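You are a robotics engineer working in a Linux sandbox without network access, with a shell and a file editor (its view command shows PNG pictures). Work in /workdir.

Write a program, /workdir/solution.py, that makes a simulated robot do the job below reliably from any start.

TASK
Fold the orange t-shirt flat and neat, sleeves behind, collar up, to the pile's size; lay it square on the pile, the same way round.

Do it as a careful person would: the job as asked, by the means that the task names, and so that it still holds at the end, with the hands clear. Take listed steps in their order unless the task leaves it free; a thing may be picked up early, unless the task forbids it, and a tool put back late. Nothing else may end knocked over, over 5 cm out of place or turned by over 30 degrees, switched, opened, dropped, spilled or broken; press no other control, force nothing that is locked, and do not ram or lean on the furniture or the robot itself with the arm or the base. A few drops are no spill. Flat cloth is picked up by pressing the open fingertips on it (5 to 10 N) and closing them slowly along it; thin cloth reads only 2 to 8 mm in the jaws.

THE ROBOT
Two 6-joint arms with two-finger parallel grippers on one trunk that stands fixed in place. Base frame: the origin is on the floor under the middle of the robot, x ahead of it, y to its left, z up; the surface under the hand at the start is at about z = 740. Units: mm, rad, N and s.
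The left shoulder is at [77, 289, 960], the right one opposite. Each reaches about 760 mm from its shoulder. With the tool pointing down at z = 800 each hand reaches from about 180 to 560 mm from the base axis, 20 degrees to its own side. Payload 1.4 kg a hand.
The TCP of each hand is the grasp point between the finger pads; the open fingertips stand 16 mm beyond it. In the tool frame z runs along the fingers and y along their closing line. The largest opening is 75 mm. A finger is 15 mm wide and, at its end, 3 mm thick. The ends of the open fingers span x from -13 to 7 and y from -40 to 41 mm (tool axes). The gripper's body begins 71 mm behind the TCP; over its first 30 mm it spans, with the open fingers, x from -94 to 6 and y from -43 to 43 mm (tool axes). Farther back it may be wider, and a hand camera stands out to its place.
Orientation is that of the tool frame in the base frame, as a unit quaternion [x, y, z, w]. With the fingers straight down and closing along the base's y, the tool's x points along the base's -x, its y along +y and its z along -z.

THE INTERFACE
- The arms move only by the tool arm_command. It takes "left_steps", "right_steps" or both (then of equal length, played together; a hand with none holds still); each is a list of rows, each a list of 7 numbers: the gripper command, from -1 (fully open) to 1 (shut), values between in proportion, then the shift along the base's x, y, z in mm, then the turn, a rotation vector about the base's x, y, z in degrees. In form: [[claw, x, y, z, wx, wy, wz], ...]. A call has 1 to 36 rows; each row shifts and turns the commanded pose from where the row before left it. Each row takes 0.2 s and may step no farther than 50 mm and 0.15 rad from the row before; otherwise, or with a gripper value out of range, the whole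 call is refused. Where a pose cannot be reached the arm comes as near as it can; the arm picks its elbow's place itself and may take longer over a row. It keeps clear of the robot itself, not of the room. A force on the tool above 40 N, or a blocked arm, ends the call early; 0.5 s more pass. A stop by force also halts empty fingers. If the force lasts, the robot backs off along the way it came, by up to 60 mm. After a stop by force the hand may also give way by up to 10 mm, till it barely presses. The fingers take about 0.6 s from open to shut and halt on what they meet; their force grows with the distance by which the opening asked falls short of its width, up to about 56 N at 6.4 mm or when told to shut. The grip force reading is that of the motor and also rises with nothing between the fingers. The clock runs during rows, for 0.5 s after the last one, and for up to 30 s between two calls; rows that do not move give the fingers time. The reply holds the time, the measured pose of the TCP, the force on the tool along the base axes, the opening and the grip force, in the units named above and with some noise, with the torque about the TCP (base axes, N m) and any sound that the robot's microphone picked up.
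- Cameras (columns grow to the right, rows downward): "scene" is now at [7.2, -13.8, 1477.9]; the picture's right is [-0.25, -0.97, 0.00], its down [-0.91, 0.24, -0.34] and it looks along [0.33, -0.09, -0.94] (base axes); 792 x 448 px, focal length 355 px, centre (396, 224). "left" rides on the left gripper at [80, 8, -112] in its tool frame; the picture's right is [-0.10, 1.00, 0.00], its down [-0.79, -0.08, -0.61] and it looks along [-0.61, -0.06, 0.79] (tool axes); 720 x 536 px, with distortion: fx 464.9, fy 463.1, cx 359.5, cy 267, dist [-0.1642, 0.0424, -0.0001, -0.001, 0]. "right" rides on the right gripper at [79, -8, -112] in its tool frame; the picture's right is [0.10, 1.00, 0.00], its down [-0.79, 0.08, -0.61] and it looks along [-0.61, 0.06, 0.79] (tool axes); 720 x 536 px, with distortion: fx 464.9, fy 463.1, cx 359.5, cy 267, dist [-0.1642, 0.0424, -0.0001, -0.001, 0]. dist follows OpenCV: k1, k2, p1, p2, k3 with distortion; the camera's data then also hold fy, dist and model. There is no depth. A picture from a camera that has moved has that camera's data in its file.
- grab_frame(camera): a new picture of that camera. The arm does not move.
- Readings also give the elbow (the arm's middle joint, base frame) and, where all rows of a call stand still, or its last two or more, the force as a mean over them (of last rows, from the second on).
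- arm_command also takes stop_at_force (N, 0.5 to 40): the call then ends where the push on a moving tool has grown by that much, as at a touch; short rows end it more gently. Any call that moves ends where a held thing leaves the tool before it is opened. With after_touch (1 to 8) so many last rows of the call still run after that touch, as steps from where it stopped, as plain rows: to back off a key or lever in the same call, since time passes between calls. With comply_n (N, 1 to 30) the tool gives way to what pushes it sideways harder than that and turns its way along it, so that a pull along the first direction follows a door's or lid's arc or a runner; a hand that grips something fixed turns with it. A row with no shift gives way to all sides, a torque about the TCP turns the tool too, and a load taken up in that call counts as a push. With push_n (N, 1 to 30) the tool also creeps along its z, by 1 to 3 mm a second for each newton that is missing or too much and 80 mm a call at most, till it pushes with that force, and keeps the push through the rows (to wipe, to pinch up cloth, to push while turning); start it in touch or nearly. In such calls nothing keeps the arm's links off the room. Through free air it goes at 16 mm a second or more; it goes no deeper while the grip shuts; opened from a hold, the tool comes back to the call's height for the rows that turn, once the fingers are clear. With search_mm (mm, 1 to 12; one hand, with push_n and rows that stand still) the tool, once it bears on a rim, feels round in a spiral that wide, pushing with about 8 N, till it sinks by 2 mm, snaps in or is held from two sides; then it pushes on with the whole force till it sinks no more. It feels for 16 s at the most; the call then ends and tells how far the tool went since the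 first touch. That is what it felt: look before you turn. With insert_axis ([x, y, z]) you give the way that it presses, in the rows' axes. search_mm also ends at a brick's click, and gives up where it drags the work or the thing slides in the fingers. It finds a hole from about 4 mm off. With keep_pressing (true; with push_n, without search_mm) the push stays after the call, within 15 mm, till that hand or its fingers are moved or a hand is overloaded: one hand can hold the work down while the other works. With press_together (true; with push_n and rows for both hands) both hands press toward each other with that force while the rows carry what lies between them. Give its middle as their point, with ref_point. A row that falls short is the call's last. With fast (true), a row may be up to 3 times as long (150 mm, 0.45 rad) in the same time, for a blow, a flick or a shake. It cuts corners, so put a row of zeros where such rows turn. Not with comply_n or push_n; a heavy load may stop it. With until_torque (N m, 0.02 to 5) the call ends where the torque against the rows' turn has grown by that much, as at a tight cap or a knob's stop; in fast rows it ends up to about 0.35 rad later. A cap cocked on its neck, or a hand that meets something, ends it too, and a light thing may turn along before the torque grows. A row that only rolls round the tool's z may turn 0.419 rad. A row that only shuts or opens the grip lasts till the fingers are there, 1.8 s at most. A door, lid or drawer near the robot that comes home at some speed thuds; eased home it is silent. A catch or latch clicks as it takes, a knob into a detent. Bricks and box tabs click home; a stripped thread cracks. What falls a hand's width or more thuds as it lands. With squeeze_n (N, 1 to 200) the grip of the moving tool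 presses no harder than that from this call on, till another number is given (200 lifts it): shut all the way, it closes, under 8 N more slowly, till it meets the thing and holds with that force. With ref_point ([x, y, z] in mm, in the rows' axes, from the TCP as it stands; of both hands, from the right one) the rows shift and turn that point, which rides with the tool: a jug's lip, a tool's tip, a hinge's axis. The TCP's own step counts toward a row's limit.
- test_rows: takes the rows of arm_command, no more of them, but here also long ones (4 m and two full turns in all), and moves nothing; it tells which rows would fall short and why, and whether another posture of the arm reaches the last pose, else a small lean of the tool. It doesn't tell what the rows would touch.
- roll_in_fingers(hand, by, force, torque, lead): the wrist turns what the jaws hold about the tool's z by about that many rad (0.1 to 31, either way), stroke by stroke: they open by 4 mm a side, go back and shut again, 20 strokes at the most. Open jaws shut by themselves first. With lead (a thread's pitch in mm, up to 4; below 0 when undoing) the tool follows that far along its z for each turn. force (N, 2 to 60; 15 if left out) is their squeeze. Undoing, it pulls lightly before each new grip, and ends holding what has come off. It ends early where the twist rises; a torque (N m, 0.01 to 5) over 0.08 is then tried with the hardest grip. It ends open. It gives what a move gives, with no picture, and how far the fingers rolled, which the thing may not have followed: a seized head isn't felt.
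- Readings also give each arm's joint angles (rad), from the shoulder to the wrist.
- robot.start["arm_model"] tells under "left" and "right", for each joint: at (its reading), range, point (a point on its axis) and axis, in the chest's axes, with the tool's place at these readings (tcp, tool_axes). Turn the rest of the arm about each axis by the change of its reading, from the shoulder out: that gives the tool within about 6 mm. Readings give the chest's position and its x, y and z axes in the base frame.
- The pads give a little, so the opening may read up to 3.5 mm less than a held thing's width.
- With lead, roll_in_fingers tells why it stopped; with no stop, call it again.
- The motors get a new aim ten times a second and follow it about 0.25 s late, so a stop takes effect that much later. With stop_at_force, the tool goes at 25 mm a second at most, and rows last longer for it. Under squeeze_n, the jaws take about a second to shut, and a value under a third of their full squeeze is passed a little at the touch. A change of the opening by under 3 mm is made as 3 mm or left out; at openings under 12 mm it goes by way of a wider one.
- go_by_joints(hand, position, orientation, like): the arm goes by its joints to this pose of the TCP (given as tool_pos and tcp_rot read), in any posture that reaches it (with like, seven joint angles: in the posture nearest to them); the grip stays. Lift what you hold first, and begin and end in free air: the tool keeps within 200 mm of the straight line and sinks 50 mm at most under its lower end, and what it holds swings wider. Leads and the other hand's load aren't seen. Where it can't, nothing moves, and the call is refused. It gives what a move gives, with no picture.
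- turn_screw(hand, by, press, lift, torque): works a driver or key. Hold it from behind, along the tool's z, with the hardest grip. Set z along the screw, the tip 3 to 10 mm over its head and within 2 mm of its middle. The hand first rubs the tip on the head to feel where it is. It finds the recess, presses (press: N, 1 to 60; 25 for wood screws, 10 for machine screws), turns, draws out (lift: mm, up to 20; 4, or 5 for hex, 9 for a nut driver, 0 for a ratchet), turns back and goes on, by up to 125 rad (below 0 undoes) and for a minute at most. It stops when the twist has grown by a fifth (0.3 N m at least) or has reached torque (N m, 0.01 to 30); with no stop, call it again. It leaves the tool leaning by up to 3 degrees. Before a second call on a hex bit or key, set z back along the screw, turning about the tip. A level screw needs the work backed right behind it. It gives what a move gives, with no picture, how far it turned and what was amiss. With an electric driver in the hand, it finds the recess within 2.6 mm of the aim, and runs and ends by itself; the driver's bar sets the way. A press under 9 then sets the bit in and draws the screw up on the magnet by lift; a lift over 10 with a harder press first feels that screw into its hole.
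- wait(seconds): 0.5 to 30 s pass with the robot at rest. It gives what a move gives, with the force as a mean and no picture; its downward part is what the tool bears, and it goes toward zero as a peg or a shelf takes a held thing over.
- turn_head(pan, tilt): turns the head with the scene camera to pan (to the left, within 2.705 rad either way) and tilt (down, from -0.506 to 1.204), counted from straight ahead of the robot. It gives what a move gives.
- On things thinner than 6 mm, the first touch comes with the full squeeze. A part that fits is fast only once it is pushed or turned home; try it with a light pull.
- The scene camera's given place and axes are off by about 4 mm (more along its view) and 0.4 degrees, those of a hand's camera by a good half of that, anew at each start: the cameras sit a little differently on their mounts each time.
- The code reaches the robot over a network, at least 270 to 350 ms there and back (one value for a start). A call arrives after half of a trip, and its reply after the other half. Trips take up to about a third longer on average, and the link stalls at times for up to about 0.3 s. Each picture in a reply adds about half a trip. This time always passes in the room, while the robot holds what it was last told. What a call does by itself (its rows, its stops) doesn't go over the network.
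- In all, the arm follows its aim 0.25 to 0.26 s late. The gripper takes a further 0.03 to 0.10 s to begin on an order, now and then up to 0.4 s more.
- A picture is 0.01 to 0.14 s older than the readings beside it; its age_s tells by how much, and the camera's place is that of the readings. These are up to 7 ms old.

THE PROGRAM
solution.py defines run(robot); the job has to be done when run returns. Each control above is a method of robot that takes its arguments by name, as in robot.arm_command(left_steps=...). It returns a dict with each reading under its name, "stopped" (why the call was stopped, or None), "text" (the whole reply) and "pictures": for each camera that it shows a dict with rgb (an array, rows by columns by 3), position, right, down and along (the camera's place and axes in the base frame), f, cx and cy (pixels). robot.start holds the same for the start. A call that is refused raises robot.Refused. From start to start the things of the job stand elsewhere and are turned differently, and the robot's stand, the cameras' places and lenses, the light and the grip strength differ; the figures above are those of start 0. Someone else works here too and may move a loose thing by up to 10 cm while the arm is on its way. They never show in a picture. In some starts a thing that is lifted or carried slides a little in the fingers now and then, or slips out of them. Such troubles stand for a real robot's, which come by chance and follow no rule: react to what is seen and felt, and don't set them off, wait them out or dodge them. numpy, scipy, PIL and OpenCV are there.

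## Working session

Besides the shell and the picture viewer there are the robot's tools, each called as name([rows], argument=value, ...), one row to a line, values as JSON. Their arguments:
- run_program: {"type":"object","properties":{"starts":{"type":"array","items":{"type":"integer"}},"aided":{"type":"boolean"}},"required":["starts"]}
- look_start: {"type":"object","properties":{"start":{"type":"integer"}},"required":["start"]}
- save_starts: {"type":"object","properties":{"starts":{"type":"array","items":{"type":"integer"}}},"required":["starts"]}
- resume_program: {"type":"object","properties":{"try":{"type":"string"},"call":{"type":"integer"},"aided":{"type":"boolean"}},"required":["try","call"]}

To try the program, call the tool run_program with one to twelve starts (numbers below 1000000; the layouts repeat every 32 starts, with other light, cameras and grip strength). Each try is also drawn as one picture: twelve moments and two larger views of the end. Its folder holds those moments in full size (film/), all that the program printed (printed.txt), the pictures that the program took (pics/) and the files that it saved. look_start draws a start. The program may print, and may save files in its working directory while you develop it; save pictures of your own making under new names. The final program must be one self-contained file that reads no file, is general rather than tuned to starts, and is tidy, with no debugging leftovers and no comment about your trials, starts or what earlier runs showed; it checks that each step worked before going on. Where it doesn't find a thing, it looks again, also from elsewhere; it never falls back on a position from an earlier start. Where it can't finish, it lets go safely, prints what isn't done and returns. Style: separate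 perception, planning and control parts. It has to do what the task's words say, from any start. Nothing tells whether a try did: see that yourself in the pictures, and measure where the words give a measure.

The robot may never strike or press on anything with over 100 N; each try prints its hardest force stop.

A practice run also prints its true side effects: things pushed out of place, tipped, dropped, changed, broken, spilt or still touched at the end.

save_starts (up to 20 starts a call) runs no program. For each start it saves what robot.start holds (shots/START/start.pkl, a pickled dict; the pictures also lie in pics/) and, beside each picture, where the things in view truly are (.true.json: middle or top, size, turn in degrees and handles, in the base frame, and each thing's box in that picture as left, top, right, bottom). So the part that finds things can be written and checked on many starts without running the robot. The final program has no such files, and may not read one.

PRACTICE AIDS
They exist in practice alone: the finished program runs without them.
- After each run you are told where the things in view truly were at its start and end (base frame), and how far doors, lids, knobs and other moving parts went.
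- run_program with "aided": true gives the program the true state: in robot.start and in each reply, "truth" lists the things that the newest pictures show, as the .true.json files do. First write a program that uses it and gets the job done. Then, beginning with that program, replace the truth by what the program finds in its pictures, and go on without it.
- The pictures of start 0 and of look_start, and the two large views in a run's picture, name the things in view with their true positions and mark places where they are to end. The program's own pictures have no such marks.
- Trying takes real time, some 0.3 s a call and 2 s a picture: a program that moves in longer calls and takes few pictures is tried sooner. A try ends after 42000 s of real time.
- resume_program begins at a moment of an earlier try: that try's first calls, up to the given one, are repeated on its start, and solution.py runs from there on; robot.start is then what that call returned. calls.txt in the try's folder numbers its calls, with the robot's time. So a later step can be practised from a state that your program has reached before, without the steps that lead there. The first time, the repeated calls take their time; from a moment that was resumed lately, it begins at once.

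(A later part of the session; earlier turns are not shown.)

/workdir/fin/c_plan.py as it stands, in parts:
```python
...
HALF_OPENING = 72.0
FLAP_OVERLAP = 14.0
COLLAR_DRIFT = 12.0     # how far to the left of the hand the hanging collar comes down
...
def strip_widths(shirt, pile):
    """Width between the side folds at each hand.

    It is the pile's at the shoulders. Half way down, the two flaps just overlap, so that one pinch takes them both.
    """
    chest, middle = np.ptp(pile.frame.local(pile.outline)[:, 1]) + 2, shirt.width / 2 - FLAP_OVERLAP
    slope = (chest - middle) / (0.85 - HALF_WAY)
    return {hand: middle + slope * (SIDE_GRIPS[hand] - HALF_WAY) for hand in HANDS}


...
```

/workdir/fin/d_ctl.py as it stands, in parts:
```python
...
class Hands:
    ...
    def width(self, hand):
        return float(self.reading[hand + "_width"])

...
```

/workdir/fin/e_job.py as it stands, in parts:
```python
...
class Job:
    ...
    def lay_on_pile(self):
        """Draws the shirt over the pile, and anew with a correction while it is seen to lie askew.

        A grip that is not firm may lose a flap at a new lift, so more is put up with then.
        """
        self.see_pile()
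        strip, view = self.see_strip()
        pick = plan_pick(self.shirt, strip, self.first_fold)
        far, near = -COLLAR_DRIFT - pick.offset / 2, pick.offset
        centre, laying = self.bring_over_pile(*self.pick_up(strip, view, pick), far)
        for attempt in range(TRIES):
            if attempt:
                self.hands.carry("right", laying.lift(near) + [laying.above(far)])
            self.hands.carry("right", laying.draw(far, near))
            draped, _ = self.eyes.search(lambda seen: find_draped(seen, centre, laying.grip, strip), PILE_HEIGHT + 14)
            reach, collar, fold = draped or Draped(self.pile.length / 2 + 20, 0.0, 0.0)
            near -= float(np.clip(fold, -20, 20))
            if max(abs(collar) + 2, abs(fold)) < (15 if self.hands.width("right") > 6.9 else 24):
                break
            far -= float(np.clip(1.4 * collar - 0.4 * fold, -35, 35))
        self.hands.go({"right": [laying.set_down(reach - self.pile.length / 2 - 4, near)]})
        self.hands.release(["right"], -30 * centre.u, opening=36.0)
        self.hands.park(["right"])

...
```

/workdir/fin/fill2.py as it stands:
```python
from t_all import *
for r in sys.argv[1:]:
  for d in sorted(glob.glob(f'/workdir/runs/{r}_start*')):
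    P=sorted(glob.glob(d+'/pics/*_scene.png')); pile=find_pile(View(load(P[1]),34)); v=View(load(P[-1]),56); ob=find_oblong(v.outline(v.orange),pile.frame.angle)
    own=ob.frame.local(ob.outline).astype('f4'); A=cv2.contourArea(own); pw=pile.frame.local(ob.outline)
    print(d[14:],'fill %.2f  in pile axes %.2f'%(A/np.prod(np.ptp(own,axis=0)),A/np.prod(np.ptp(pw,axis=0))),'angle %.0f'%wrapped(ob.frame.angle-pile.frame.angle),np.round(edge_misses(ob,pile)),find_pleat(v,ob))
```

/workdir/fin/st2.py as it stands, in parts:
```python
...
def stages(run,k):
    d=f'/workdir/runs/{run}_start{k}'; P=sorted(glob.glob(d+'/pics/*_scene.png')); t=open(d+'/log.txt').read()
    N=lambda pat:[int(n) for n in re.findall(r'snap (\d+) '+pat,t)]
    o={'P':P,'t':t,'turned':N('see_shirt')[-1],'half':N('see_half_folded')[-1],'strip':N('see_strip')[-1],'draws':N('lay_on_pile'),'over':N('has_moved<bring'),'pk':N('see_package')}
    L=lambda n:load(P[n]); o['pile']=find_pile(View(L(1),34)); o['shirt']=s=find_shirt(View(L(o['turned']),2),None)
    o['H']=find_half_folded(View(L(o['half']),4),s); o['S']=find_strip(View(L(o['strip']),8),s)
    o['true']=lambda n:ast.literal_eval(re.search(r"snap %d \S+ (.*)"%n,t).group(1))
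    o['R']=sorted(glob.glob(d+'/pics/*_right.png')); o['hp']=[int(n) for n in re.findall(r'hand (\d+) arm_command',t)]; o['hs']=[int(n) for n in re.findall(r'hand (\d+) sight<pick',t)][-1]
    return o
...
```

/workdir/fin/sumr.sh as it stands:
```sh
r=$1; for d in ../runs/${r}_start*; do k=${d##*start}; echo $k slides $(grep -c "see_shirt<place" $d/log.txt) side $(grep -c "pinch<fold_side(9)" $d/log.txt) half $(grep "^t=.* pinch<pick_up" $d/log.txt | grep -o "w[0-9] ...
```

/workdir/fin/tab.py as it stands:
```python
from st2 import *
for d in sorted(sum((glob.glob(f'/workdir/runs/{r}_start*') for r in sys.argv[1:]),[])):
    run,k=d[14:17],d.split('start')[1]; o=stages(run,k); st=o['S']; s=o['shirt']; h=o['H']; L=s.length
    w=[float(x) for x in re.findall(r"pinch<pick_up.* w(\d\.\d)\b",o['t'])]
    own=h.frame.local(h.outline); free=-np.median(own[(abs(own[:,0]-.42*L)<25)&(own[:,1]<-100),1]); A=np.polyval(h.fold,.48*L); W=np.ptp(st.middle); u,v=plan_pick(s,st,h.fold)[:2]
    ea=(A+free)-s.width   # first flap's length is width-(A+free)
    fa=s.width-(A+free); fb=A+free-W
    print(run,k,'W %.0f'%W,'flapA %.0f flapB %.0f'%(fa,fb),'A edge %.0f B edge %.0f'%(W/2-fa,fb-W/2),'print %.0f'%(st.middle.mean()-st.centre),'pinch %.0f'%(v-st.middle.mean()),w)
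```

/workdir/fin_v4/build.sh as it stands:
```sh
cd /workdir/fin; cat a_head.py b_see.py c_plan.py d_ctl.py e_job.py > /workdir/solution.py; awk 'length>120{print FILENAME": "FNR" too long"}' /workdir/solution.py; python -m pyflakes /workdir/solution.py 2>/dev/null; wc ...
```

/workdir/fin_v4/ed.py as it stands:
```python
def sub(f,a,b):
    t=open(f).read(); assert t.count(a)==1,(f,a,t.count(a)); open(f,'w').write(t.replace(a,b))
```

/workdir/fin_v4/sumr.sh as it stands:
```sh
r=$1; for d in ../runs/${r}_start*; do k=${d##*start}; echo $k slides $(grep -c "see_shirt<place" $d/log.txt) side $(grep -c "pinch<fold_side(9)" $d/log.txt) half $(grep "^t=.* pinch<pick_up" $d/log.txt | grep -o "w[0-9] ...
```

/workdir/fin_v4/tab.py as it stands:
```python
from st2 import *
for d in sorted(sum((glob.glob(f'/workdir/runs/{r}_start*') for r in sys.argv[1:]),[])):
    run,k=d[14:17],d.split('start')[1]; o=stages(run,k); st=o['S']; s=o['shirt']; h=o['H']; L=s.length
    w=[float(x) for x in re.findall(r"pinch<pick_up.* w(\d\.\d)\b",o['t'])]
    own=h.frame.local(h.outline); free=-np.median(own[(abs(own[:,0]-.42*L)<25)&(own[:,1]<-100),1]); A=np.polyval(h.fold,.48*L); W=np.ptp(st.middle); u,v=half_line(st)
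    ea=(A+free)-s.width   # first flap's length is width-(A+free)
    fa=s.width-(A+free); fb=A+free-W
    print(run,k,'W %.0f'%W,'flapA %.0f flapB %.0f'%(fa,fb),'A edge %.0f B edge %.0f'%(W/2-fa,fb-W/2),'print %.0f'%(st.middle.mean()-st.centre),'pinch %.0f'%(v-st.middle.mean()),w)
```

View /tmp/s2.png

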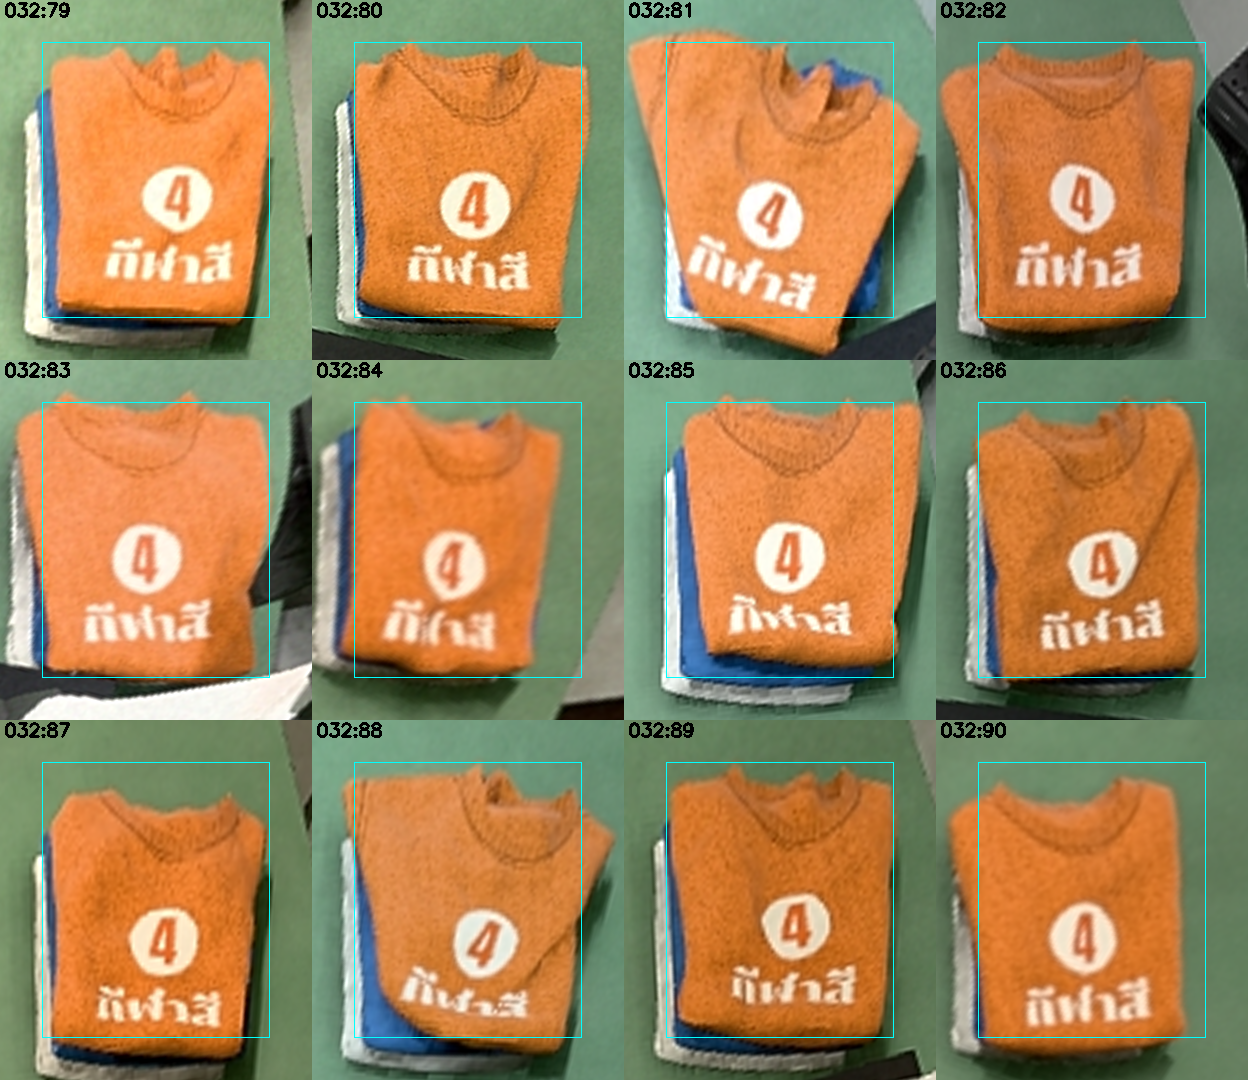

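```bash
cd /workdir/fin; python st2.py 032 81 88 82 83 85; cat b5.py; grep -v "^hand\|^snap" ../runs/032_start81/log.txt | grep -n "fold_side\|pinch\|pick" | cut -c1-200
```

```text
81 A [89. 75.] mid [ 89. -91.] chest [ 97. -96.] print -7 pick [209.  -3.  -3.  18.]
88 A [84. 64.] mid [ 86. -84.] chest [ 96. -95.] print 3 pick [207.  -6.  -7.  18.]
82 A [91. 62.] mid [ 84. -84.] chest [ 93. -93.] print 10 pick [210.  -7.  -7.  18.]
83 A [88. 71.] mid [ 83. -83.] chest [ 95. -91.] print 9 pick [210.  -4.  -4.  18.]
85 A [82. 61.] mid [ 77. -78.] chest [ 96. -89.] print 10 pick [207.  -7.  -7.   0.]
import pickle,numpy as np
X,names=pickle.load(open('/tmp/b4.pkl','rb'))
cols='Wsh Wmid Whem Ash Amid Ahem lBl lBr lAl lAr W0 free print run'.split()
print(np.isnan(X).sum(0))
D={c:X[:,i] for i,c in enumerate(cols)}
np.set_printoptions(precision=2,suppress=True,linewidth=200)
for r in np.unique(D['run']):
    m=D['run']==r; print(int(r),m.sum(),np.nanmean(X[m],0)[:-1]); print('      ',np.nanstd(X[m],0)[:-1])
def fit(y,xs):
    A=np.c_[tuple(D[x]-np.nanmean(D[x]) for x in xs)+(np.ones(len(X)),)]; m=np.isfinite(A).all(1)&np.isfinite(D[y])
    c,*_=np.linalg.lstsq(A[m],D[y][m],rcond=None); r=D[y][m]-A[m]@c; cov=np.linalg.inv(A[m].T@A[m])*r.var()
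    print(y,'n',m.sum(),' '.join(f'{x}:{a:.2f}±{e:.2f}' for x,a,e in zip(xs+['c'],c,np.sqrt(np.diag(cov)))),'res %.2f'%r.std(),'raw %.2f'%D[y][m].std())
fit('Wmid',['Amid','lBl','lBr'])
fit('Wmid',['Amid','lBl','lBr','W0'])
fit('Wmid',['Amid','lBl','lBr','free'])
fit('Wmid',['Ash','Ahem','lBl','lBr'])
fit('Wsh',['Ash','lBl'])
fit('Wsh',['Amid','lBl','lBr'])
fit('Whem',['Ahem','lBr'])
fit('Wmid',['Wsh','Whem'])
fit('Amid',['lAl','lAr'])
7:t=30.0 hover<pinch(3)  | l [309. 220. 765.] F[-0.  0.  2.] w44.9 | r [ 323. -149.  765.] F[-1.  1.  3.] w45.2
8:t=31.6 pinch<pinch(4)  | l [308. 220. 741.] F[ 0. -1. 12.] w45.2 | r [ 324. -148.  742.] F[-2. -0. 13.] w45.2
9:t=34.4 pinch<pinch(9)  | l [320. 221. 741.] F[-6. -1. 14.] w3.5 | r [ 335. -152.  741.] F[-6.  0. 12.] w3.5
10:t=39.0 fold_side<fold_first_side(19)  | l [301. 223. 749.] F[ 5. -2. -0.] w3.5 | r [ 320. -150.  751.] F[ 3.  2. -1.] w3.5
11:t=41.5 release<fold_side(8)  | l [274. 228. 844.] F[-0.  2. -4.] w30.4 | r [ 292. -157.  843.] F[ 2.  0. -3.] w30.4
12:t=44.6 park<fold_side(11)  | l [281. 491. 899.] F[ 1.  0. -1.] w30.4 | r [ 215. -491.  951.] F[-3.  3. -2.] w30.4
14:t=52.4 hover<pinch(3)  | l [471. 216. 766.] F[-0.  0.  1.] w43.3 | r [ 431. -156.  766.] F[-1. -1.  2.] w45.2
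15:t=54.1 pinch<pinch(4)  | l [476. 216. 741.] F[-10.   1.  10.] w43.3 | r [ 427. -158.  741.] F[-6. -3. 10.] w45.2
16:t=56.8 pinch<pinch(9)  | l [476. 215. 741.] F[ 5. -2.  9.] w3.1 | r [ 426. -157.  741.] F[4. 2. 9.] w3.1
17:t=61.3 fold_side<fold_second_side(18)  | l [479. 216. 754.] F[-9.  2.  1.] w3.1 | r [ 419. -160.  754.] F[-5. -3.  1.] w3.1
18:t=63.8 release<fold_side(8)  | l [496. 219. 840.] F[ 6. -3. -2.] w30.4 | r [ 435. -162.  840.] F[-2. -1. -3.] w30.0
19:t=67.0 park<fold_side(12)  | l [282. 493. 899.] F[2. 0. 0.] w30.4 | r [ 215. -489.  949.] F[-4.  4. -4.] w30.0
20:pick W 180 S 332 chest 193 [209.  -3.  -3.  18.]
23:t=81.3 slide<pick_up(6)  | r [378.  25. 746.] F[-7. -8. 10.] w72.2
24:t=83.2 slide<pick_up(5)  | r [379.  26. 745.] F[-2. -3. 10.] w53.4
25:t=85.0 slide<pick_up(5)  | r [377.  22. 790.] F[-0. -0. -3.] w53.4
26:t=88.6 hover<pinch(13)  | r [383.  30. 767.] F[ 6.  6. -1.] w70.6
27:t=90.4 hover<pinch(2)  | r [384.  31. 767.] F[4. 4. 1.] w70.6
28:t=92.3 pinch<pinch(5)  | r [381.  32. 745.] F[-8. -8. 10.] w70.2
29:t=95.6 pinch<pinch(12)  | r [385.  36. 745.] F[4. 4. 9.] w7.0
30:t=99.7 pinch<pinch(16)  | r [378.  28. 755.] F[ 9.  8. -2.] w72.2
31:t=101.0 hover<pinch(2)  | r [382.  31. 767.] F[2. 3. 0.] w72.2
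32:t=102.9 pinch<pinch(5)  | r [383.  30. 747.] F[-9. -8. 11.] w71.8
33:t=106.2 pinch<pinch(12)  | r [386.  36. 745.] F[-2. -2.  8.] w6.2
34:t=110.3 pinch<pinch(16)  | r [379.  25. 753.] F[ 9. 10. -3.] w72.5
35:t=111.6 hover<pinch(2)  | r [383.  28. 766.] F[ 4.  5. -0.] w72.5
36:t=114.0 pinch<pinch(5)  | r [384.  32. 745.] F[-2. -2. 10.] w71.4
37:t=117.3 pinch<pinch(12)  | r [382.  29. 745.] F[ 2.  1. 11.] w7.8
38:t=121.0 pick_up<lay_on_pile(11)  | r [ 386.   40. 1022.] F[9. 8. 5.] w4.3
```

View /tmp/a.png

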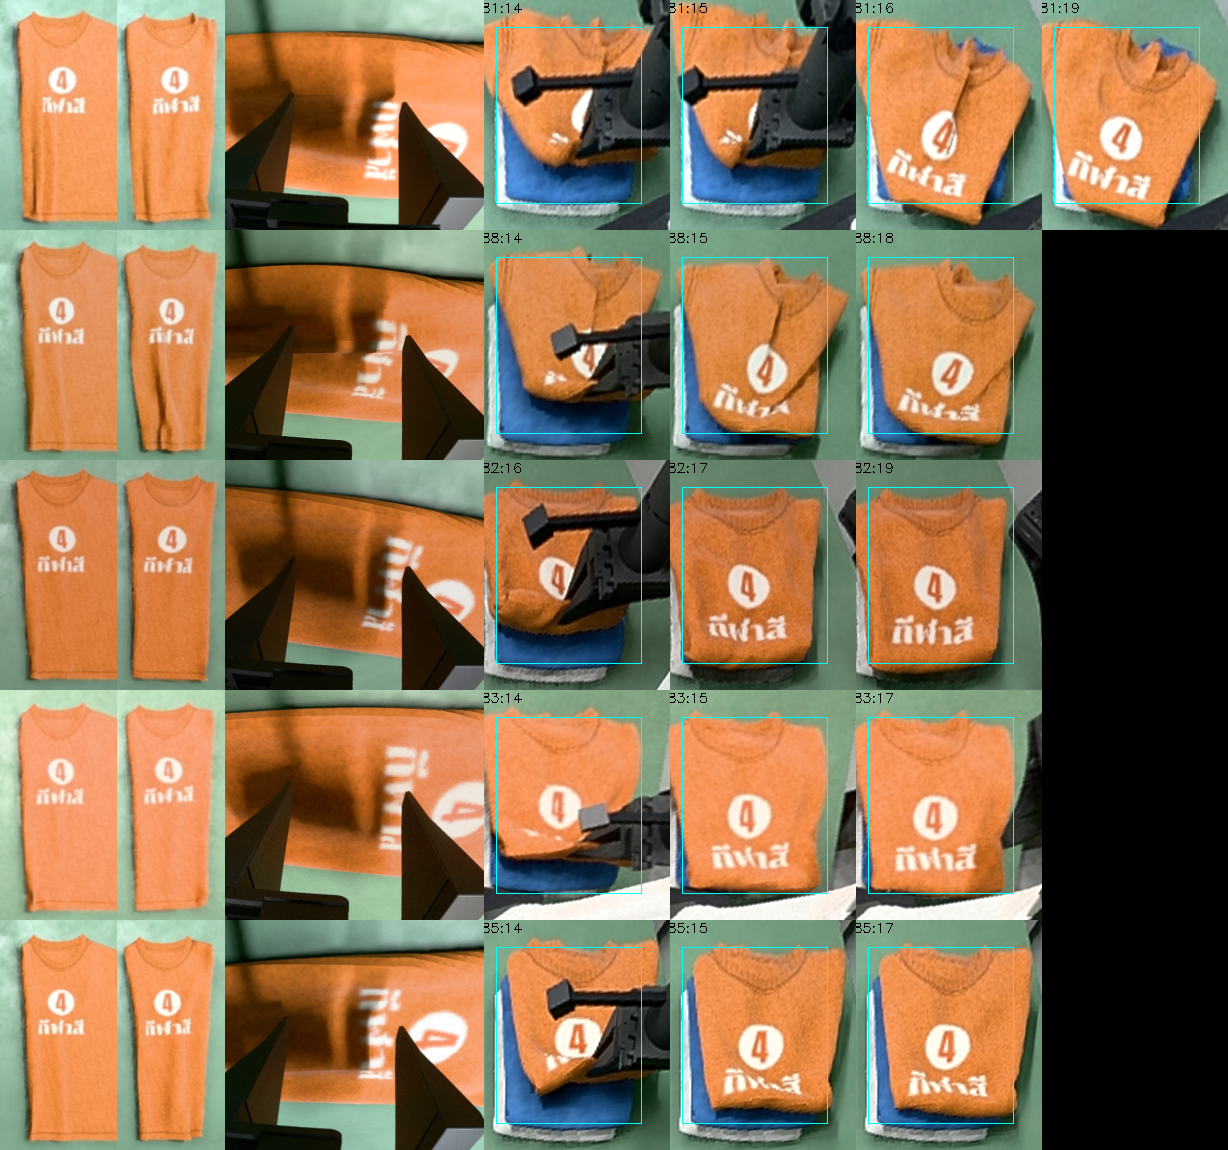

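```bash
cd /workdir/fin; cat cal.py; cat t_all.py; python cal.py 032 2>&1 | tail -3
```

```text
from st2 import *
from r7 import tipof
def corners(T,F):
    q=F.local(np.array(T['corners'])); i=np.argsort(q[:,0]); near,far=q[i[:2]],q[i[2:]]
    return near[np.argsort(-near[:,1])],far[np.argsort(-far[:,1])],F.local(np.array(T['neck']))
rows=[]
for d in sorted(sum((glob.glob(f'/workdir/runs/{r}_start*') for r in sys.argv[1:]),[])):
    run,k=d[14:17],d.split('start')[1]; o=stages(run,k); P=o['P']; st=o['S']; c,a=pile_truth(int(k)); F=Frame(c,a)
    pile=find_pile(View(load(P[o['strip']-1]),34)); cen=pile.frame.moved(pile.length/2,0); grip=27-(st.length-half_line(st)[0]-33)/2
    D=[find_draped(View(load(P[n]),56),cen,grip,st) for n in o['draws']]
    s=f"{k} pile{F.local(cen.origin)}{wrapped(cen.angle-a):.0f} "+''.join(str(np.array(x)) for x in D if x)
    T=o['true'](o['pk'][-1])
    if T:
        near,far,neck=corners(T[0],F); v=View(load(P[-1]),56); pk=find_oblong(v.outline(v.orange),pile.frame.angle); m=edge_misses(pk,pile)
        r=[near[:,0].mean(),near[:,1].mean(),np.ptp(near[:,1]),far[:,0].mean(),far[:,1].mean(),np.ptp(far[:,1]),neck[0],neck[1]-far[:,1].mean(),*m]; rows.append(r)
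        s=s.ljust(62)+f" near{np.array(r[:3])} far{np.array(r[3:6])} neck{np.array(r[6:8])} miss{m}"
    print(re.sub(r'\.(?=[\] ])','',re.sub(' +',' ',s)))
print(np.median(rows,0),np.std(rows,0))
import sys,glob,json,time,numpy as np,cv2
sys.path[:0]=['/workdir','/workdir/dev']
from solution import *
from sh3 import marks
np.set_printoptions(precision=0,suppress=True,linewidth=200)
def load(p):
    c={k:np.array(v) for k,v in json.load(open(p[:-4]+'.json')).items()}; c['rgb']=cv2.imread(p)[...,::-1].copy(); return c
if __name__=='__main__':
  for d in sorted(sum((glob.glob(f'/workdir/runs/{r}_start*') for r in sys.argv[1:]),[])):
    M=marks(open(d+'/log.txt').read()); P=sorted(glob.glob(d+'/pics/*_scene.png')); L=lambda n:load(P[M[n][-1]])
    if 'end' not in M: print(d,'no end'); continue
    v=View(load(P[1]),34); pile=find_pile(v); cc=[round(collar_contrast(v,find_oblong(v.outline(v.blue),a)),3) for a in(0,180)]
    v=View(load(P[1]),2); s0=find_shirt(v,None); goal=work_place(v.near_edge(),pile)
    s=find_shirt(View(L('rotated'),2),s0); va=View(L('foldA'),4); h=find_half_folded(va,s); vs=View(L('strip'),8); st=find_strip(vs,s)
    neg=[find_shirt(va,s) is None,find_half_folded(View(L('rotated'),4),s) is None,find_strip(View(L('foldA'),8),s) is None,find_half_folded(View(L('strip'),4),s) is None, find_shirt(vs,s) is None]
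    pv=View(L('strip'),34); p2=find_pile(pv); ch=View(L('over'),34).shift_since(pv,'blue')
    v=View(L('end'),62); pk=find_oblong(v.outline(v.orange),p2.frame.angle); m=edge_misses(pk,p2)
    print(d[14:],'a%.0f'%pile.frame.angle,*cc,'at',int(lies_at(s0,goal)),int(lies_at(s,goal)),'%.0f'%np.linalg.norm(s.frame.origin-goal.origin),'half',h and np.polyval(h.fold,[400,26]),'strip',st and (np.r_[st.middle,st.chest,st.centre]),''.join(map(str,map(int,neg))),'ch',ch,'miss',m,m[:2]+m[2:])
    pile=find_pile(View(load(P[o['strip']-1]),34)); cen=pile.frame.moved(pile.length/2,0); grip=27-(st.length-half_line(st)[0]-33)/2
                                                                                                              ^^^^^^^^^
NameError: name 'half_line' is not defined
```

```bash
cd /workdir/fin; sed -i "s/half_line(st)\[0\]/(st.length\/2-11)/" cal.py; python cal.py 032; python cal.py 027
```

```text
79 pile[-5 0]1 [122 -2 -7] near[-110 3 150] far[100 -5 175] neck[104 -10] miss[ 2 5 3 -7]
80 pile[-6 0]1 [126 -7 -9] near[-106 7 162] far[100 -6 185] neck[109 -7] miss[ 6 10 7 -0]
81 pile[ 6 -5]0 [124 26 -26][138 12 -22] near[-130 19 115] far[ 70 5 245] neck[ 80 -34] miss[37 15 2 32]
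82 pile[4 5]1 [112 19 12] near[-121 9 153] far[ 84 13 205] neck[97 -4] miss[12 -3 -7 24]
83 pile[1 3]0 [122 8 17] near[-111 0 163] far[ 98 2 194] neck[109 9] miss[ 6 4 7 19]
84 pile[2 6]0 [120 -16 -14][120 -2 -2] near[-104 18 151] far[ 95 -4 164] neck[95 -4] miss[ 6 -8 4 7]
85 pile[-2 -8]0 [124 -10 -10] near[-99 -10 154] far[ 97 -10 186] neck[107 9] miss[-11 17 7 -7]
86 pile[-7 -5]1 [128 -3 -19][126 5 -3] near[-109 -1 158] far[ 99 12 174] neck[104 -10] miss[-2 -7 10 8]
87 pile[-17 -2]2 [114 -12 -19] near[-108 6 156] far[ 88 -10 172] neck[92 -2] miss[ 3 1 -1 1]
88 pile[-11 -2]1 [130 -7 -23] near[-112 -20 108] far[101 8 185] neck[ 92 -40] miss[ 3 23 6 10]
89 pile[-11 -1]2 [124 -5 -14] near[-103 4 165] far[102 -3 184] neck[112 -13] miss[-1 6 12 -1]
90 pile[-12 5]1 [118 10 -2] near[-108 2 161] far[ 91 18 178] neck[94 -6] miss[ 5 -10 3 20]
[-108.    3.  155.   98.   -1.  184.  101.   -6.    4.    5.    5.    8.] [ 8. 10. 18.  9.  9. 20.  9. 14. 11. 10.  5. 12.]
100 pile[-4 3]1 [130 23 11][126 5 -7] near[-100 5 156] far[ 94 4 192] neck[ 99 -28] miss[1 6 7 7]
101 pile[-15 6]1 [114 4 -7] near[-115 15 146] far[ 85 3 177] neck[88 -9] miss[12 -8 -1 10]
102 pile[ 6 -0]2 [128 32 18][132 8 -24][132 2 -16] near[-102 19 110] far[ 93 -8 214] neck[ 89 -16] miss[ 2 10 14 39]
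103 pile[-6 3]1 [118 7 -0] near[-106 1 153] far[101 13 172] neck[101 -8] miss[ -2 -17 3 12]
104 pile[-1 -2]1 [128 -6 -6] near[-99 -2 146] far[ 95 -12 187] neck[107 -12] miss[ -8 8 10 -10]
105 pile[ 5 -12]1 [118 -17 -7][118 -7 3] near[-114 2 148] far[ 87 -16 197] neck[98 3] miss[ 8 15 3 -8]
106 pile[-6 -7]-0 [118 -10 -15][114 -6 -1] near[-106 15 148] far[ 91 -8 193] neck[103 -4] miss[4 6 6 8]
107 pile[-4 12]1 [122 14 14][124 0 -6] near[-101 -12 141] far[104 -18 181] neck[108 5] miss[ -8 10 7 -17]
108 pile[-11 -2]0 [108 9 -6] near[-116 9 144] far[ 82 1 194] neck[ 86 -11] miss[13 4 -7 9]
109 pile[1 2]-0 [114 5 4] near[-111 0 145] far[ 86 -6 197] neck[ 93 -17] miss[ 6 8 -1 2]
110 pile[-10 2]1 [154 11 -21][142 18 -19][142 17 -3] near[-125 27 96] far[ 79 18 212] neck[ 78 -30] miss[23 -5 4 32]
131 pile[-12 -0]1 [144 43 20][130 7 -5] near[-85 -1 136] far[104 3 187] neck[101 -12] miss[-19 -6 9 2]
[-106.    3.  146.   92.   -3.  192.   99.  -12.    3.    6.    5.    7.] [10. 10. 17.  8. 11. 12.  9. 10. 11.  9.  5. 16.]
```

```bash
cd /workdir/fin; for r in 019 020 021 023 026 027 028 032; do bash sumr.sh $r 2>/dev/null | grep -v "draws [01]$" | sed "s/^/$r /; s/slides.*hang//"; done; python fill2.py 026 028 | cut -c1-70
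```

```text
026 78  w6.8 w6.5 w6.5 w6.1 w6.1 w6.1 draws 2
026 82  w7.7 w7.2 w7.2 w7.2 w7.2 w7.2 draws 2
026 86  w8.6 w8.2 w8.2 w8.2 w8.2 w8.2 draws 2
026 87  w8.2 w8.2 w8.0 w7.8 w7.8 w7.8 draws 2
026 94  w6.8 w6.4 w6.4 w6.4 w6.4 w6.4 draws 2
026 99  w7.4 w7.1 w7.0 w7.0 draws 3
027 100  w7.9 w7.7 w7.6 w7.6 w7.6 w7.6 draws 2
027 102  w5.9 w4.1 w4.1 w4.1 w4.1 w4.1 w4.1 w4.1 draws 3
027 105  w7.7 w7.4 w7.4 w7.4 w7.4 w7.4 draws 2
027 106  w7.8 w7.8 w7.8 w7.5 w7.5 w7.8 draws 2
027 107  w8.2 w7.4 w7.4 w7.4 w7.0 w7.0 draws 2
027 110  w7.4 w7.2 w7.0 w7.0 w7.0 w4.3 w4.3 w4.3 draws 3
027 131  w8.6 w8.4 w8.4 w8.2 w8.2 w8.4 draws 2
028 1  w7.6 w7.6 w7.6 w7.3 w5.3 w5.3 draws 2
028 10  w6.7 w6.7 w6.7 w6.5 w6.5 w6.5 w6.5 w6.5 draws 3
028 12  w6.5 w6.1 w6.1 w6.1 w6.1 w4.8 w4.8 w4.8 draws 3
028 15  w7.7 w7.4 w7.0 w7.0 w7.0 w7.0 draws 2
028 21  w4.2 w4.2 w4.2 w4.2 w4.2 w4.2 w4.2 w4.2 draws 3
028 24  w4.2 w3.8 w3.8 w3.8 w3.8 w3.8 w3.8 w3.8 draws 3
028 28  w7.0 w6.4 w6.4 w6.1 w4.6 w4.6 draws 2
028 29  w6.8 w6.8 w6.5 w6.5 w6.5 w6.5 w6.5 w6.5 draws 3
028 4  w6.0 w6.0 w6.0 w6.0 w4.1 w4.1 w4.1 w4.1 draws 3
028 5  w6.4 w6.4 w6.4 w6.0 w6.0 w6.0 w6.0 w6.0 draws 3
028 7  w6.1 w5.8 w5.7 w5.7 w5.5 w5.5 w5.5 w5.5 draws 3
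032 81  w4.3 w4.3 w3.9 w3.9 w3.9 w4.3 draws 2
032 84  w7.6 w7.3 w7.3 w7.0 w7.0 w7.0 draws 2
032 86  w7.4 w7.0 w7.0 w7.0 w7.0 w7.0 draws 2
026_start67 fill 0.83  in pile axes 0.83 angle 6 [-27. -25.  15.  17.]
026_start72 fill 0.75  in pile axes 0.74 angle -3 [ 1. 22. 11.  5.] No
026_start77 fill 0.82  in pile axes 0.82 angle 6 [ 1. -6.  6. 18.] Non
026_start78 fill 0.82  in pile axes 0.82 angle -1 [10.  7. -4. 12.] No
026_start81 fill 0.82  in pile axes 0.83 angle 1 [-1.  8. -3. -1.] Non
026_start82 fill 0.80  in pile axes 0.81 angle 4 [ 5. -4. -3. 11.] Non
026_start86 fill 0.82  in pile axes 0.81 angle 5 [ -5. -22.   9.  17.]
026_start87 fill 0.85  in pile axes 0.84 angle 1 [ -8. -22.   4.  10.]
026_start89 fill 0.80  in pile axes 0.81 angle 2 [-3. 10.  3.  1.] Non
026_start94 fill 0.83  in pile axes 0.85 angle 4 [ 3. -7. -6. 12.] Non
026_start98 fill 0.84  in pile axes 0.82 angle -5 [  4.  14.  -0. -14.
026_start99 fill 0.81  in pile axes 0.82 angle 2 [-47. -16.  39.  14.]
028_start1 fill 0.75  in pile axes 0.82 angle -9 [ 7. -6.  1.  5.] Non
028_start10 fill 0.68  in pile axes 0.68 angle 1 [17. -5. 14. 35.] (np
028_start12 fill 0.71  in pile axes 0.75 angle -11 [-2. 31.  9. 31.] (
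028_start15 fill 0.77  in pile axes 0.74 angle 5 [18.  4.  5. 19.] (np
028_start21 fill 0.66  in pile axes 0.62 angle 8 [ 1. -4. 10. 26.] (np
028_start24 fill 0.76  in pile axes 0.75 angle -2 [ 2.  8.  2. 37.] (n
028_start27 fill 0.82  in pile axes 0.82 angle -1 [6. 7. 4. 5.] None
028_start28 fill 0.79  in pile axes 0.79 angle -10 [12.  7.  6. 30.] (
028_start29 fill 0.66  in pile axes 0.64 angle 4 [38. -1. 14. 27.] (np
028_start4 fill 0.75  in pile axes 0.77 angle -8 [4. 6. 4. 9.] (np.flo
028_start5 fill 0.73  in pile axes 0.72 angle -15 [15. 19. -0.  5.] No
028_start7 fill 0.67  in pile axes 0.66 angle -20 [24. 28. 12. 18.] (n
```

```bash
cd /workdir/fin; sed -n 22,48p ../runs/032_start88/calls.txt | cut -c1-110; grep -v "^hand" ../runs/032_start88/log.txt | sed -n '/fold_second_side/,/pick_up<lay/p' | cut -c1-150; grep -n "grab_frame\|arm_command" ../runs/032_start81/calls.txt | sed -n 28,44p | cut -c1-80
```

```text
22 42.3 s grab_frame
23 42.7 s grab_frame
24 46.1 s arm_command
25 46.4 s grab_frame
26 46.8 s grab_frame
27 47.3 s grab_frame
28 48.8 s arm_command
29 50.4 s arm_command
30 53.0 s arm_command
31 57.4 s arm_command
32 59.8 s arm_command
33 63.2 s arm_command
34 63.5 s grab_frame
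35 63.9 s grab_frame
36 64.3 s grab_frame
37 68.1 s arm_command
38 68.4 s grab_frame
39 68.9 s grab_frame
40 72.6 s arm_command
41 74.6 s arm_command
42 76.8 s arm_command
43 79.1 s arm_command
44 82.5 s arm_command
45 82.8 s grab_frame
46 84.1 s arm_command
47 85.9 s arm_command
48 89.1 s arm_command
snap 7 see_half_folded<fold_second_side<do [{'centre': [435.0, 68.0, 745.0], 'corners': [[557.0, -169.0, 742.0], [654.0, 172.0, 742.0], [321.0, 260.0,
t=46.1 hover<sight(12)  | l [474. 243. 774.] F[1. 0. 4.] w43.5 | r [ 537. -145.  773.] F[8. 2. 1.] w44.9
snap 8 has_moved<expect_still<sight [{'centre': [435.0, 68.0, 745.0], 'corners': [[557.0, -169.0, 742.0], [654.0, 172.0, 742.0], [321.0, 260.0, 758.0]
t=48.8 hover<pinch(3)  | l [501. 237. 767.] F[ 0. -0.  1.] w43.5 | r [ 470. -142.  763.] F[4. 2. 2.] w44.9
t=50.4 pinch<pinch(4)  | l [507. 236. 741.] F[-8.  2.  8.] w43.4 | r [ 467. -144.  742.] F[-9. -3.  9.] w44.9
t=53.0 pinch<pinch(9)  | l [507. 236. 741.] F[3. 1. 7.] w2.9 | r [ 462. -143.  742.] F[5. 2. 9.] w3.7
t=57.4 fold_side<fold_second_side(18)  | l [512. 239. 755.] F[-9.  0.  1.] w2.9 | r [ 457. -147.  754.] F[-10.  -4.   2.] w3.7
t=59.8 release<fold_side(8)  | l [527. 241. 840.] F[-8.  2. -3.] w29.9 | r [ 472. -150.  840.] F[-2.  1. -2.] w29.8
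t=63.2 park<fold_side(13)  | l [282. 493. 900.] F[6. 1. 0.] w29.9 | r [ 213. -492.  951.] F[-2.  2. -2.] w29.8
snap 9 see_strip<fold_second_side<do [{'centre': [418.0, 70.0, 748.0], 'corners': [[472.0, -164.0, 743.0], [522.0, 249.0, 755.0], [336.0, 262.0, 750.0
snap 10 see_pile<lay_on_pile<do [{'centre': [418.0, 70.0, 748.0], 'corners': [[472.0, -164.0, 743.0], [522.0, 249.0, 755.0], [336.0, 262.0, 750.0], [3
snap 11 see_strip<lay_on_pile<do [{'centre': [418.0, 70.0, 748.0], 'corners': [[472.0, -164.0, 743.0], [522.0, 249.0, 755.0], [336.0, 262.0, 750.0], [
pick W 170 S 328 chest 191 [207.  -6.  -7.  18.]
t=68.1 hover<sight(14)  | r [371.  47. 784.] F[2. 1. 3.] w71.7
snap 12 has_moved<expect_still<sight [{'centre': [418.0, 70.0, 748.0], 'corners': [[472.0, -164.0, 743.0], [522.0, 249.0, 755.0], [336.0, 262.0, 750.0
t=72.6 hover<slide(13)  | r [429.  40. 781.] F[2. 1. 2.] w71.7
t=74.6 slide<pick_up(6)  | r [425.  41. 747.] F[-3. -5. 11.] w71.7
t=76.8 slide<pick_up(5)  | r [424.  42. 747.] F[ 0. -1. 11.] w51.9
t=79.1 slide<pick_up(5)  | r [420.  37. 789.] F[ 2.  1. -1.] w55.1
t=82.5 hover<pinch(13)  | r [424.  44. 771.] F[-6. -5.  1.] w72.1
t=84.1 hover<pinch(2)  | r [423.  42. 768.] F[-5. -3.  2.] w72.1
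t=85.9 pinch<pinch(5)  | r [427.  45. 745.] F[-6. -6. 10.] w72.1
t=89.1 pinch<pinch(12)  | r [429.  44. 743.] F[-5. -4.  9.] w4.4
t=93.1 pinch<pinch(16)  | r [420.  40. 749.] F[ 1.  0. -3.] w72.1
t=94.3 hover<pinch(2)  | r [424.  43. 768.] F[4. 2. 0.] w72.1
t=96.0 pinch<pinch(5)  | r [428.  44. 744.] F[-11. -10.  10.] w72.1
t=99.2 pinch<pinch(12)  | r [430.  41. 744.] F[ 2.  2. 10.] w5.8
t=103.2 pinch<pinch(16)  | r [422.  40. 750.] F[10.  9. -2.] w72.4
t=104.6 hover<pinch(2)  | r [425.  41. 766.] F[-12. -10.   1.] w72.4
t=106.4 pinch<pinch(5)  | r [425.  44. 746.] F[-9. -7. 10.] w71.6
t=109.6 pinch<pinch(12)  | r [428.  44. 743.] F[-5. -4.  9.] w5.4
t=113.6 pinch<pinch(16)  | r [422.  38. 750.] F[13. 10. -3.] w71.7
t=115.0 hover<pinch(2)  | r [425.  39. 764.] F[-12. -10.  -0.] w71.7
t=116.8 pinch<pinch(5)  | r [426.  41. 744.] F[-10. -10.  10.] w71.9
t=120.0 pinch<pinch(12)  | r [429.  45. 744.] F[ 6.  5. 10.] w6.8
t=123.4 pick_up<lay_on_pile(11)  | r [ 434.   55. 1018.] F[-8. -6. -7.] w6.5
29:29 56.8 s arm_command
30:30 61.3 s arm_command
31:31 63.8 s arm_command
32:32 67.0 s arm_command
33:33 67.4 s grab_frame
34:34 68.0 s grab_frame
35:35 68.5 s grab_frame
36:36 74.4 s arm_command
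37:37 74.8 s grab_frame
38:38 75.4 s grab_frame
39:39 79.2 s arm_command
40:40 81.3 s arm_command
41:41 83.2 s arm_command
42:42 85.0 s arm_command
43:43 88.6 s arm_command
44:44 89.0 s grab_frame
45:45 90.4 s arm_command
```

```bash
cd /workdir/fin; for k in $(seq 79 90); do echo $k $(grep "^pick " ../runs/032_start$k/log.txt) : $(grep "pinch<pinch(12)" ../runs/032_start$k/log.txt | grep -o "w[0-9.]*$" | tr '\n' ' '); done; for r in 026 027; do bash sumr.sh $r | sed 's/slides.*half//; s/draws.*//' | paste - <(python tab.py $r | cut -d' ' -f3-); done
```

```text
79 pick W 157 S 334 chest 177 [210. 3. 2. 0.] : w45.4 w6.8 w7.0
80 pick W 166 S 331 chest 181 [208. -1. -1. 18.] : w7.0 w7.0
81 pick W 180 S 332 chest 193 [209. -3. -3. 18.] : w7.0 w6.2 w7.8
82 pick W 168 S 335 chest 186 [210. -7. -7. 18.] : w7.0 w4.6 w7.4
83 pick W 166 S 332 chest 185 [210. -4. -4. 18.] : w4.2 w5.1 w6.6
84 pick W 164 S 332 chest 176 [210. -4. -4. 13.] : w44.8 w45.4 w8.4
85 pick W 155 S 328 chest 184 [207. -7. -7. 0.] : w8.1
86 pick W 167 S 326 chest 183 [209. 2. 2. 18.] : w45.2 w44.9 w6.2 w7.8
87 pick W 159 S 328 chest 177 [209. 2. 2. 8.] : w44.5 w6.8 w7.0
88 pick W 170 S 328 chest 191 [207. -6. -7. 18.] : w4.4 w5.8 w5.4 w6.8
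89 pick W 168 S 325 chest 176 [208. -1. -2. 18.] : w45.4 w45.1 w6.7 w6.2 w7.2
90 pick W 159 S 330 chest 175 [209. -2. -2. 0.] : w7.6
67  w7.8 hang w7.1 w6.8 w6.8 w6.8 	W 153 flapA 91 flapB 80 A edge -15 B edge 4 print 0 pinch -3 [7.8]
72  w7.0 w7.3 hang w7.3 w7.0 w6.6 w6.6 	W 161 flapA 81 flapB 84 A edge -1 B edge 4 print 6 pinch 2 [7.0, 7.3]
77  w7.4 hang w7.1 w6.9 w6.9 w7.0 	W 156 flapA 82 flapB 88 A edge -3 B edge 10 print 10 pinch 5 [7.4]
78  w7.5 hang w6.8 w6.5 w6.5 w6.1 w6.1 w6.1 	W 164 flapA 90 flapB 80 A edge -7 B edge -3 print 5 pinch -1 [7.5]
81  w8.2 hang w8.2 w7.8 w7.8 w7.8 	W 154 flapA 97 flapB 82 A edge -20 B edge 5 print -6 pinch -1 [8.2]
82  w7.7 hang w7.7 w7.2 w7.2 w7.2 w7.2 w7.2 	W 151 flapA 91 flapB 94 A edge -15 B edge 19 print 1 pinch 0 [7.7]
86  w6.6 w9.0 hang w8.6 w8.2 w8.2 w8.2 w8.2 w8.2 	W 147 flapA 86 flapB 93 A edge -12 B edge 20 print -1 pinch 0 [6.6, 9.0]
87  w8.3 hang w8.2 w8.2 w8.0 w7.8 w7.8 w7.8 	W 146 flapA 85 flapB 97 A edge -12 B edge 24 print 4 pinch 0 [8.3]
89  w8.0 hang w7.8 w7.7 w7.7 w7.7 	W 156 flapA 80 flapB 89 A edge -3 B edge 11 print 6 pinch 4 [8.0]
94  w7.3 hang w6.8 w6.4 w6.4 w6.4 w6.4 w6.4 	W 160 flapA 83 flapB 90 A edge -3 B edge 10 print 2 pinch 2 [7.3]
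98  w8.8 hang w8.6 w8.6 w8.6 w8.6 	W 154 flapA 95 flapB 85 A edge -18 B edge 8 print -7 pinch -0 [8.8]
99  w7.6 hang w7.4 w7.1 w7.0 w7.0 	W 153 flapA 84 flapB 88 A edge -8 B edge 12 print 1 pinch 0 [7.6]
100  w8.1 hang w7.9 w7.7 w7.6 w7.6 w7.6 w7.6 	W 162 flapA 80 flapB 86 A edge 1 B edge 5 print 14 pinch 6 [8.1]
101  w7.4 hang w6.8 w6.7 w6.5 w6.7 	W 150 flapA 86 flapB 95 A edge -11 B edge 21 print 7 pinch 0 [7.4]
102  w5.2 w5.5 w6.7 hang w5.9 w4.1 w4.1 w4.1 w4.1 w4.1 w4.1 w4.1 	W 171 flapA 95 flapB 69 A edge -10 B edge -17 print -10 pinch -9 [5.2, 5.5, 6.7]
103  w7.0 w8.6 hang w8.3 w8.0 w7.7 w7.7 	W 152 flapA 90 flapB 89 A edge -14 B edge 13 print 2 pinch 0 [7.0, 8.6]
104  w8.1 hang w7.9 w7.7 w7.7 w7.7 	W 158 flapA 87 flapB 87 A edge -8 B edge 8 print 1 pinch 0 [8.1]
105  w7.8 hang w7.7 w7.4 w7.4 w7.4 w7.4 w7.4 	W 158 flapA 93 flapB 82 A edge -14 B edge 3 print -8 pinch -5 [7.8]
106  w8.4 hang w7.8 w7.8 w7.8 w7.5 w7.5 w7.8 	W 155 flapA 96 flapB 79 A edge -18 B edge 1 print -5 pinch -4 [8.4]
107  w8.2 hang w8.2 w7.4 w7.4 w7.4 w7.0 w7.0 	W 152 flapA 96 flapB 74 A edge -20 B edge -2 print -12 pinch -9 [8.2]
108  w7.4 hang w7.4 w7.0 w7.0 w7.0 	W 156 flapA 93 flapB 81 A edge -15 B edge 3 print -1 pinch -3 [7.4]
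109  w7.8 hang w7.6 w7.3 w7.3 w7.3 	W 152 flapA 84 flapB 94 A edge -9 B edge 18 print 1 pinch 0 [7.8]
110  w6.0 w7.7 hang w7.4 w7.2 w7.0 w7.0 w7.0 w4.3 w4.3 w4.3 	W 163 flapA 89 flapB 77 A edge -7 B edge -4 print 3 pinch -2 [6.0, 7.7]
131  w8.9 hang w8.6 w8.4 w8.4 w8.2 w8.2 w8.4 	W 150 flapA 94 flapB 82 A edge -19 B edge 7 print -8 pinch -2 [8.9]
```

```bash
cd /workdir/fin; cat > g2.py <<'EOF'
from st2 import *
run=sys.argv[1]; ims=[]
for k in sys.argv[2:]:
    d=f'/workdir/runs/{run}_start{k}'; R=sorted(glob.glob(d+'/pics/*_right.png'))
    for p in R[-2:]:
        im=cv2.resize(cv2.imread(p)[60:480,100:640],(312,243),interpolation=cv2.INTER_AREA); cv2.putText(im,k,(4,16),0,.6,(255,255,255),2); ims.append(im)
while len(ims)%4: ims.append(ims[0]*0)
cv2.imwrite('/tmp/a.png',np.vstack([np.hstack(ims[i:i+4]) for i in range(0,len(ims),4)]))
EOF
python g2.py 032 81 88 80 82 83 86 89 85
```

```text
(no output)
```

View /tmp/a.png

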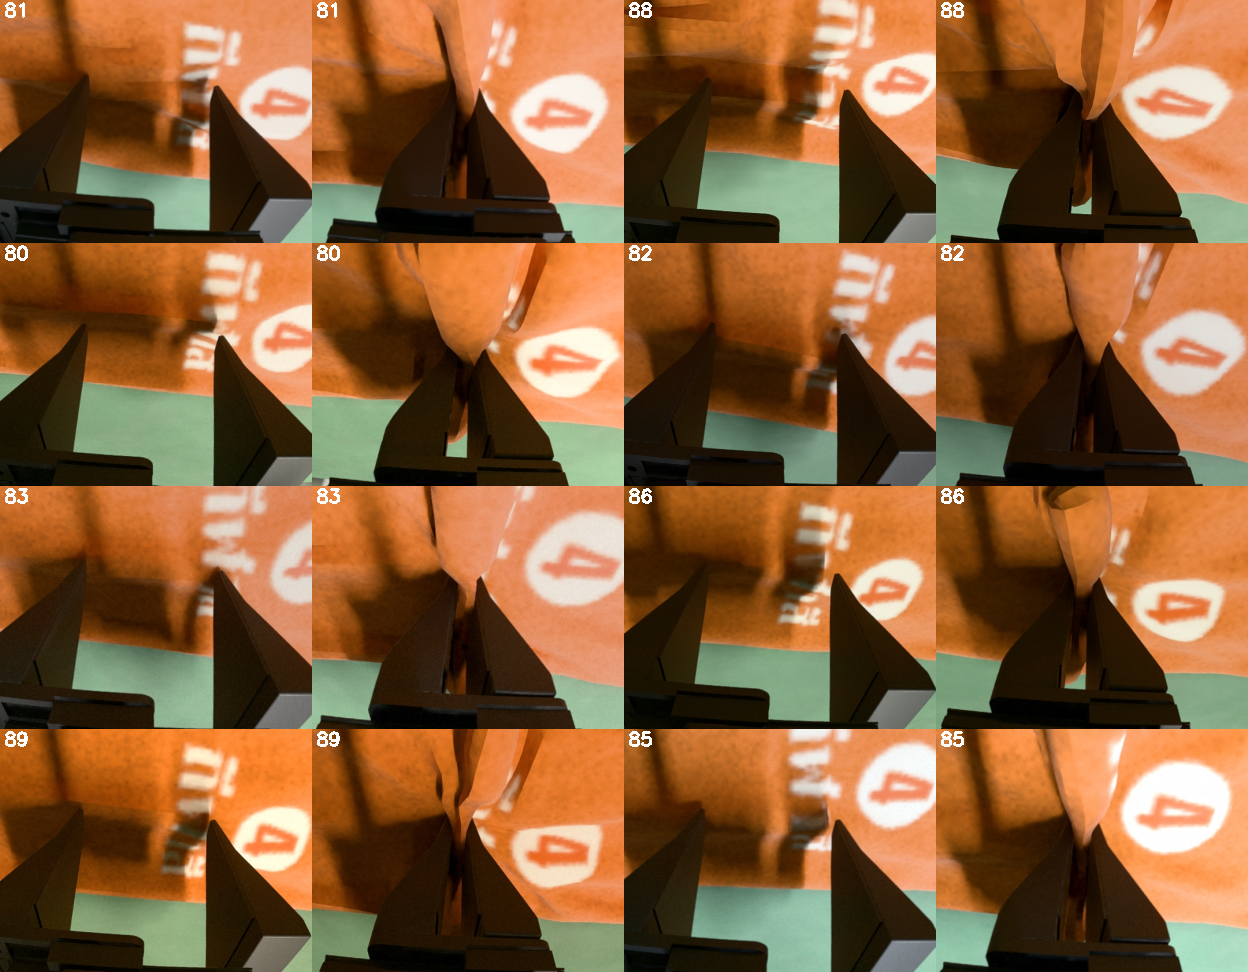

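```bash
cd /workdir/fin; cat > /tmp/e.py <<'EOF'
from ed import sub
sub('c_plan.py','FLAP_OVERLAP = 14.0','FLAP_OVERLAP = 12.0')
sub('c_plan.py','[:, 1]) + 2, shirt.width / 2 - FLAP_OVERLAP','[:, 1]) - 4, shirt.width / 2 - FLAP_OVERLAP')
sub('e_job.py','''            if max(abs(collar) + 2, abs(fold)) < (15 if self.hands.width("right") > 6.9 else 24):
''','''            if abs(fold) < 22 and abs(collar - 0.3 * fold) < (11 if self.hands.width("right") > 6.4 else 18):
''')
sub('e_job.py','''        A grip that is not firm may lose a flap at a new lift, so more is put up with then.
''','''        Setting it down corrects the fold's end, and the collar's a little. A grip that is not firm may lose a flap at
        a new lift, so more is put up with then.
''')
EOF
PYTHONPATH=. python /tmp/e.py && bash build.sh && python fake3.py 021 18; mkdir -p ../fin_v5; cp [a-e]_*.py ../fin_v5/
```

```text
1153 /workdir/solution.py
The shirt is folded and lies on the pile: against the pile its length differs by -5 mm, its width by 3 mm, its edges by up to 5 mm and its direction by -2 degrees; it fills 83% of its rectangle
18 time 157 calls 55
```

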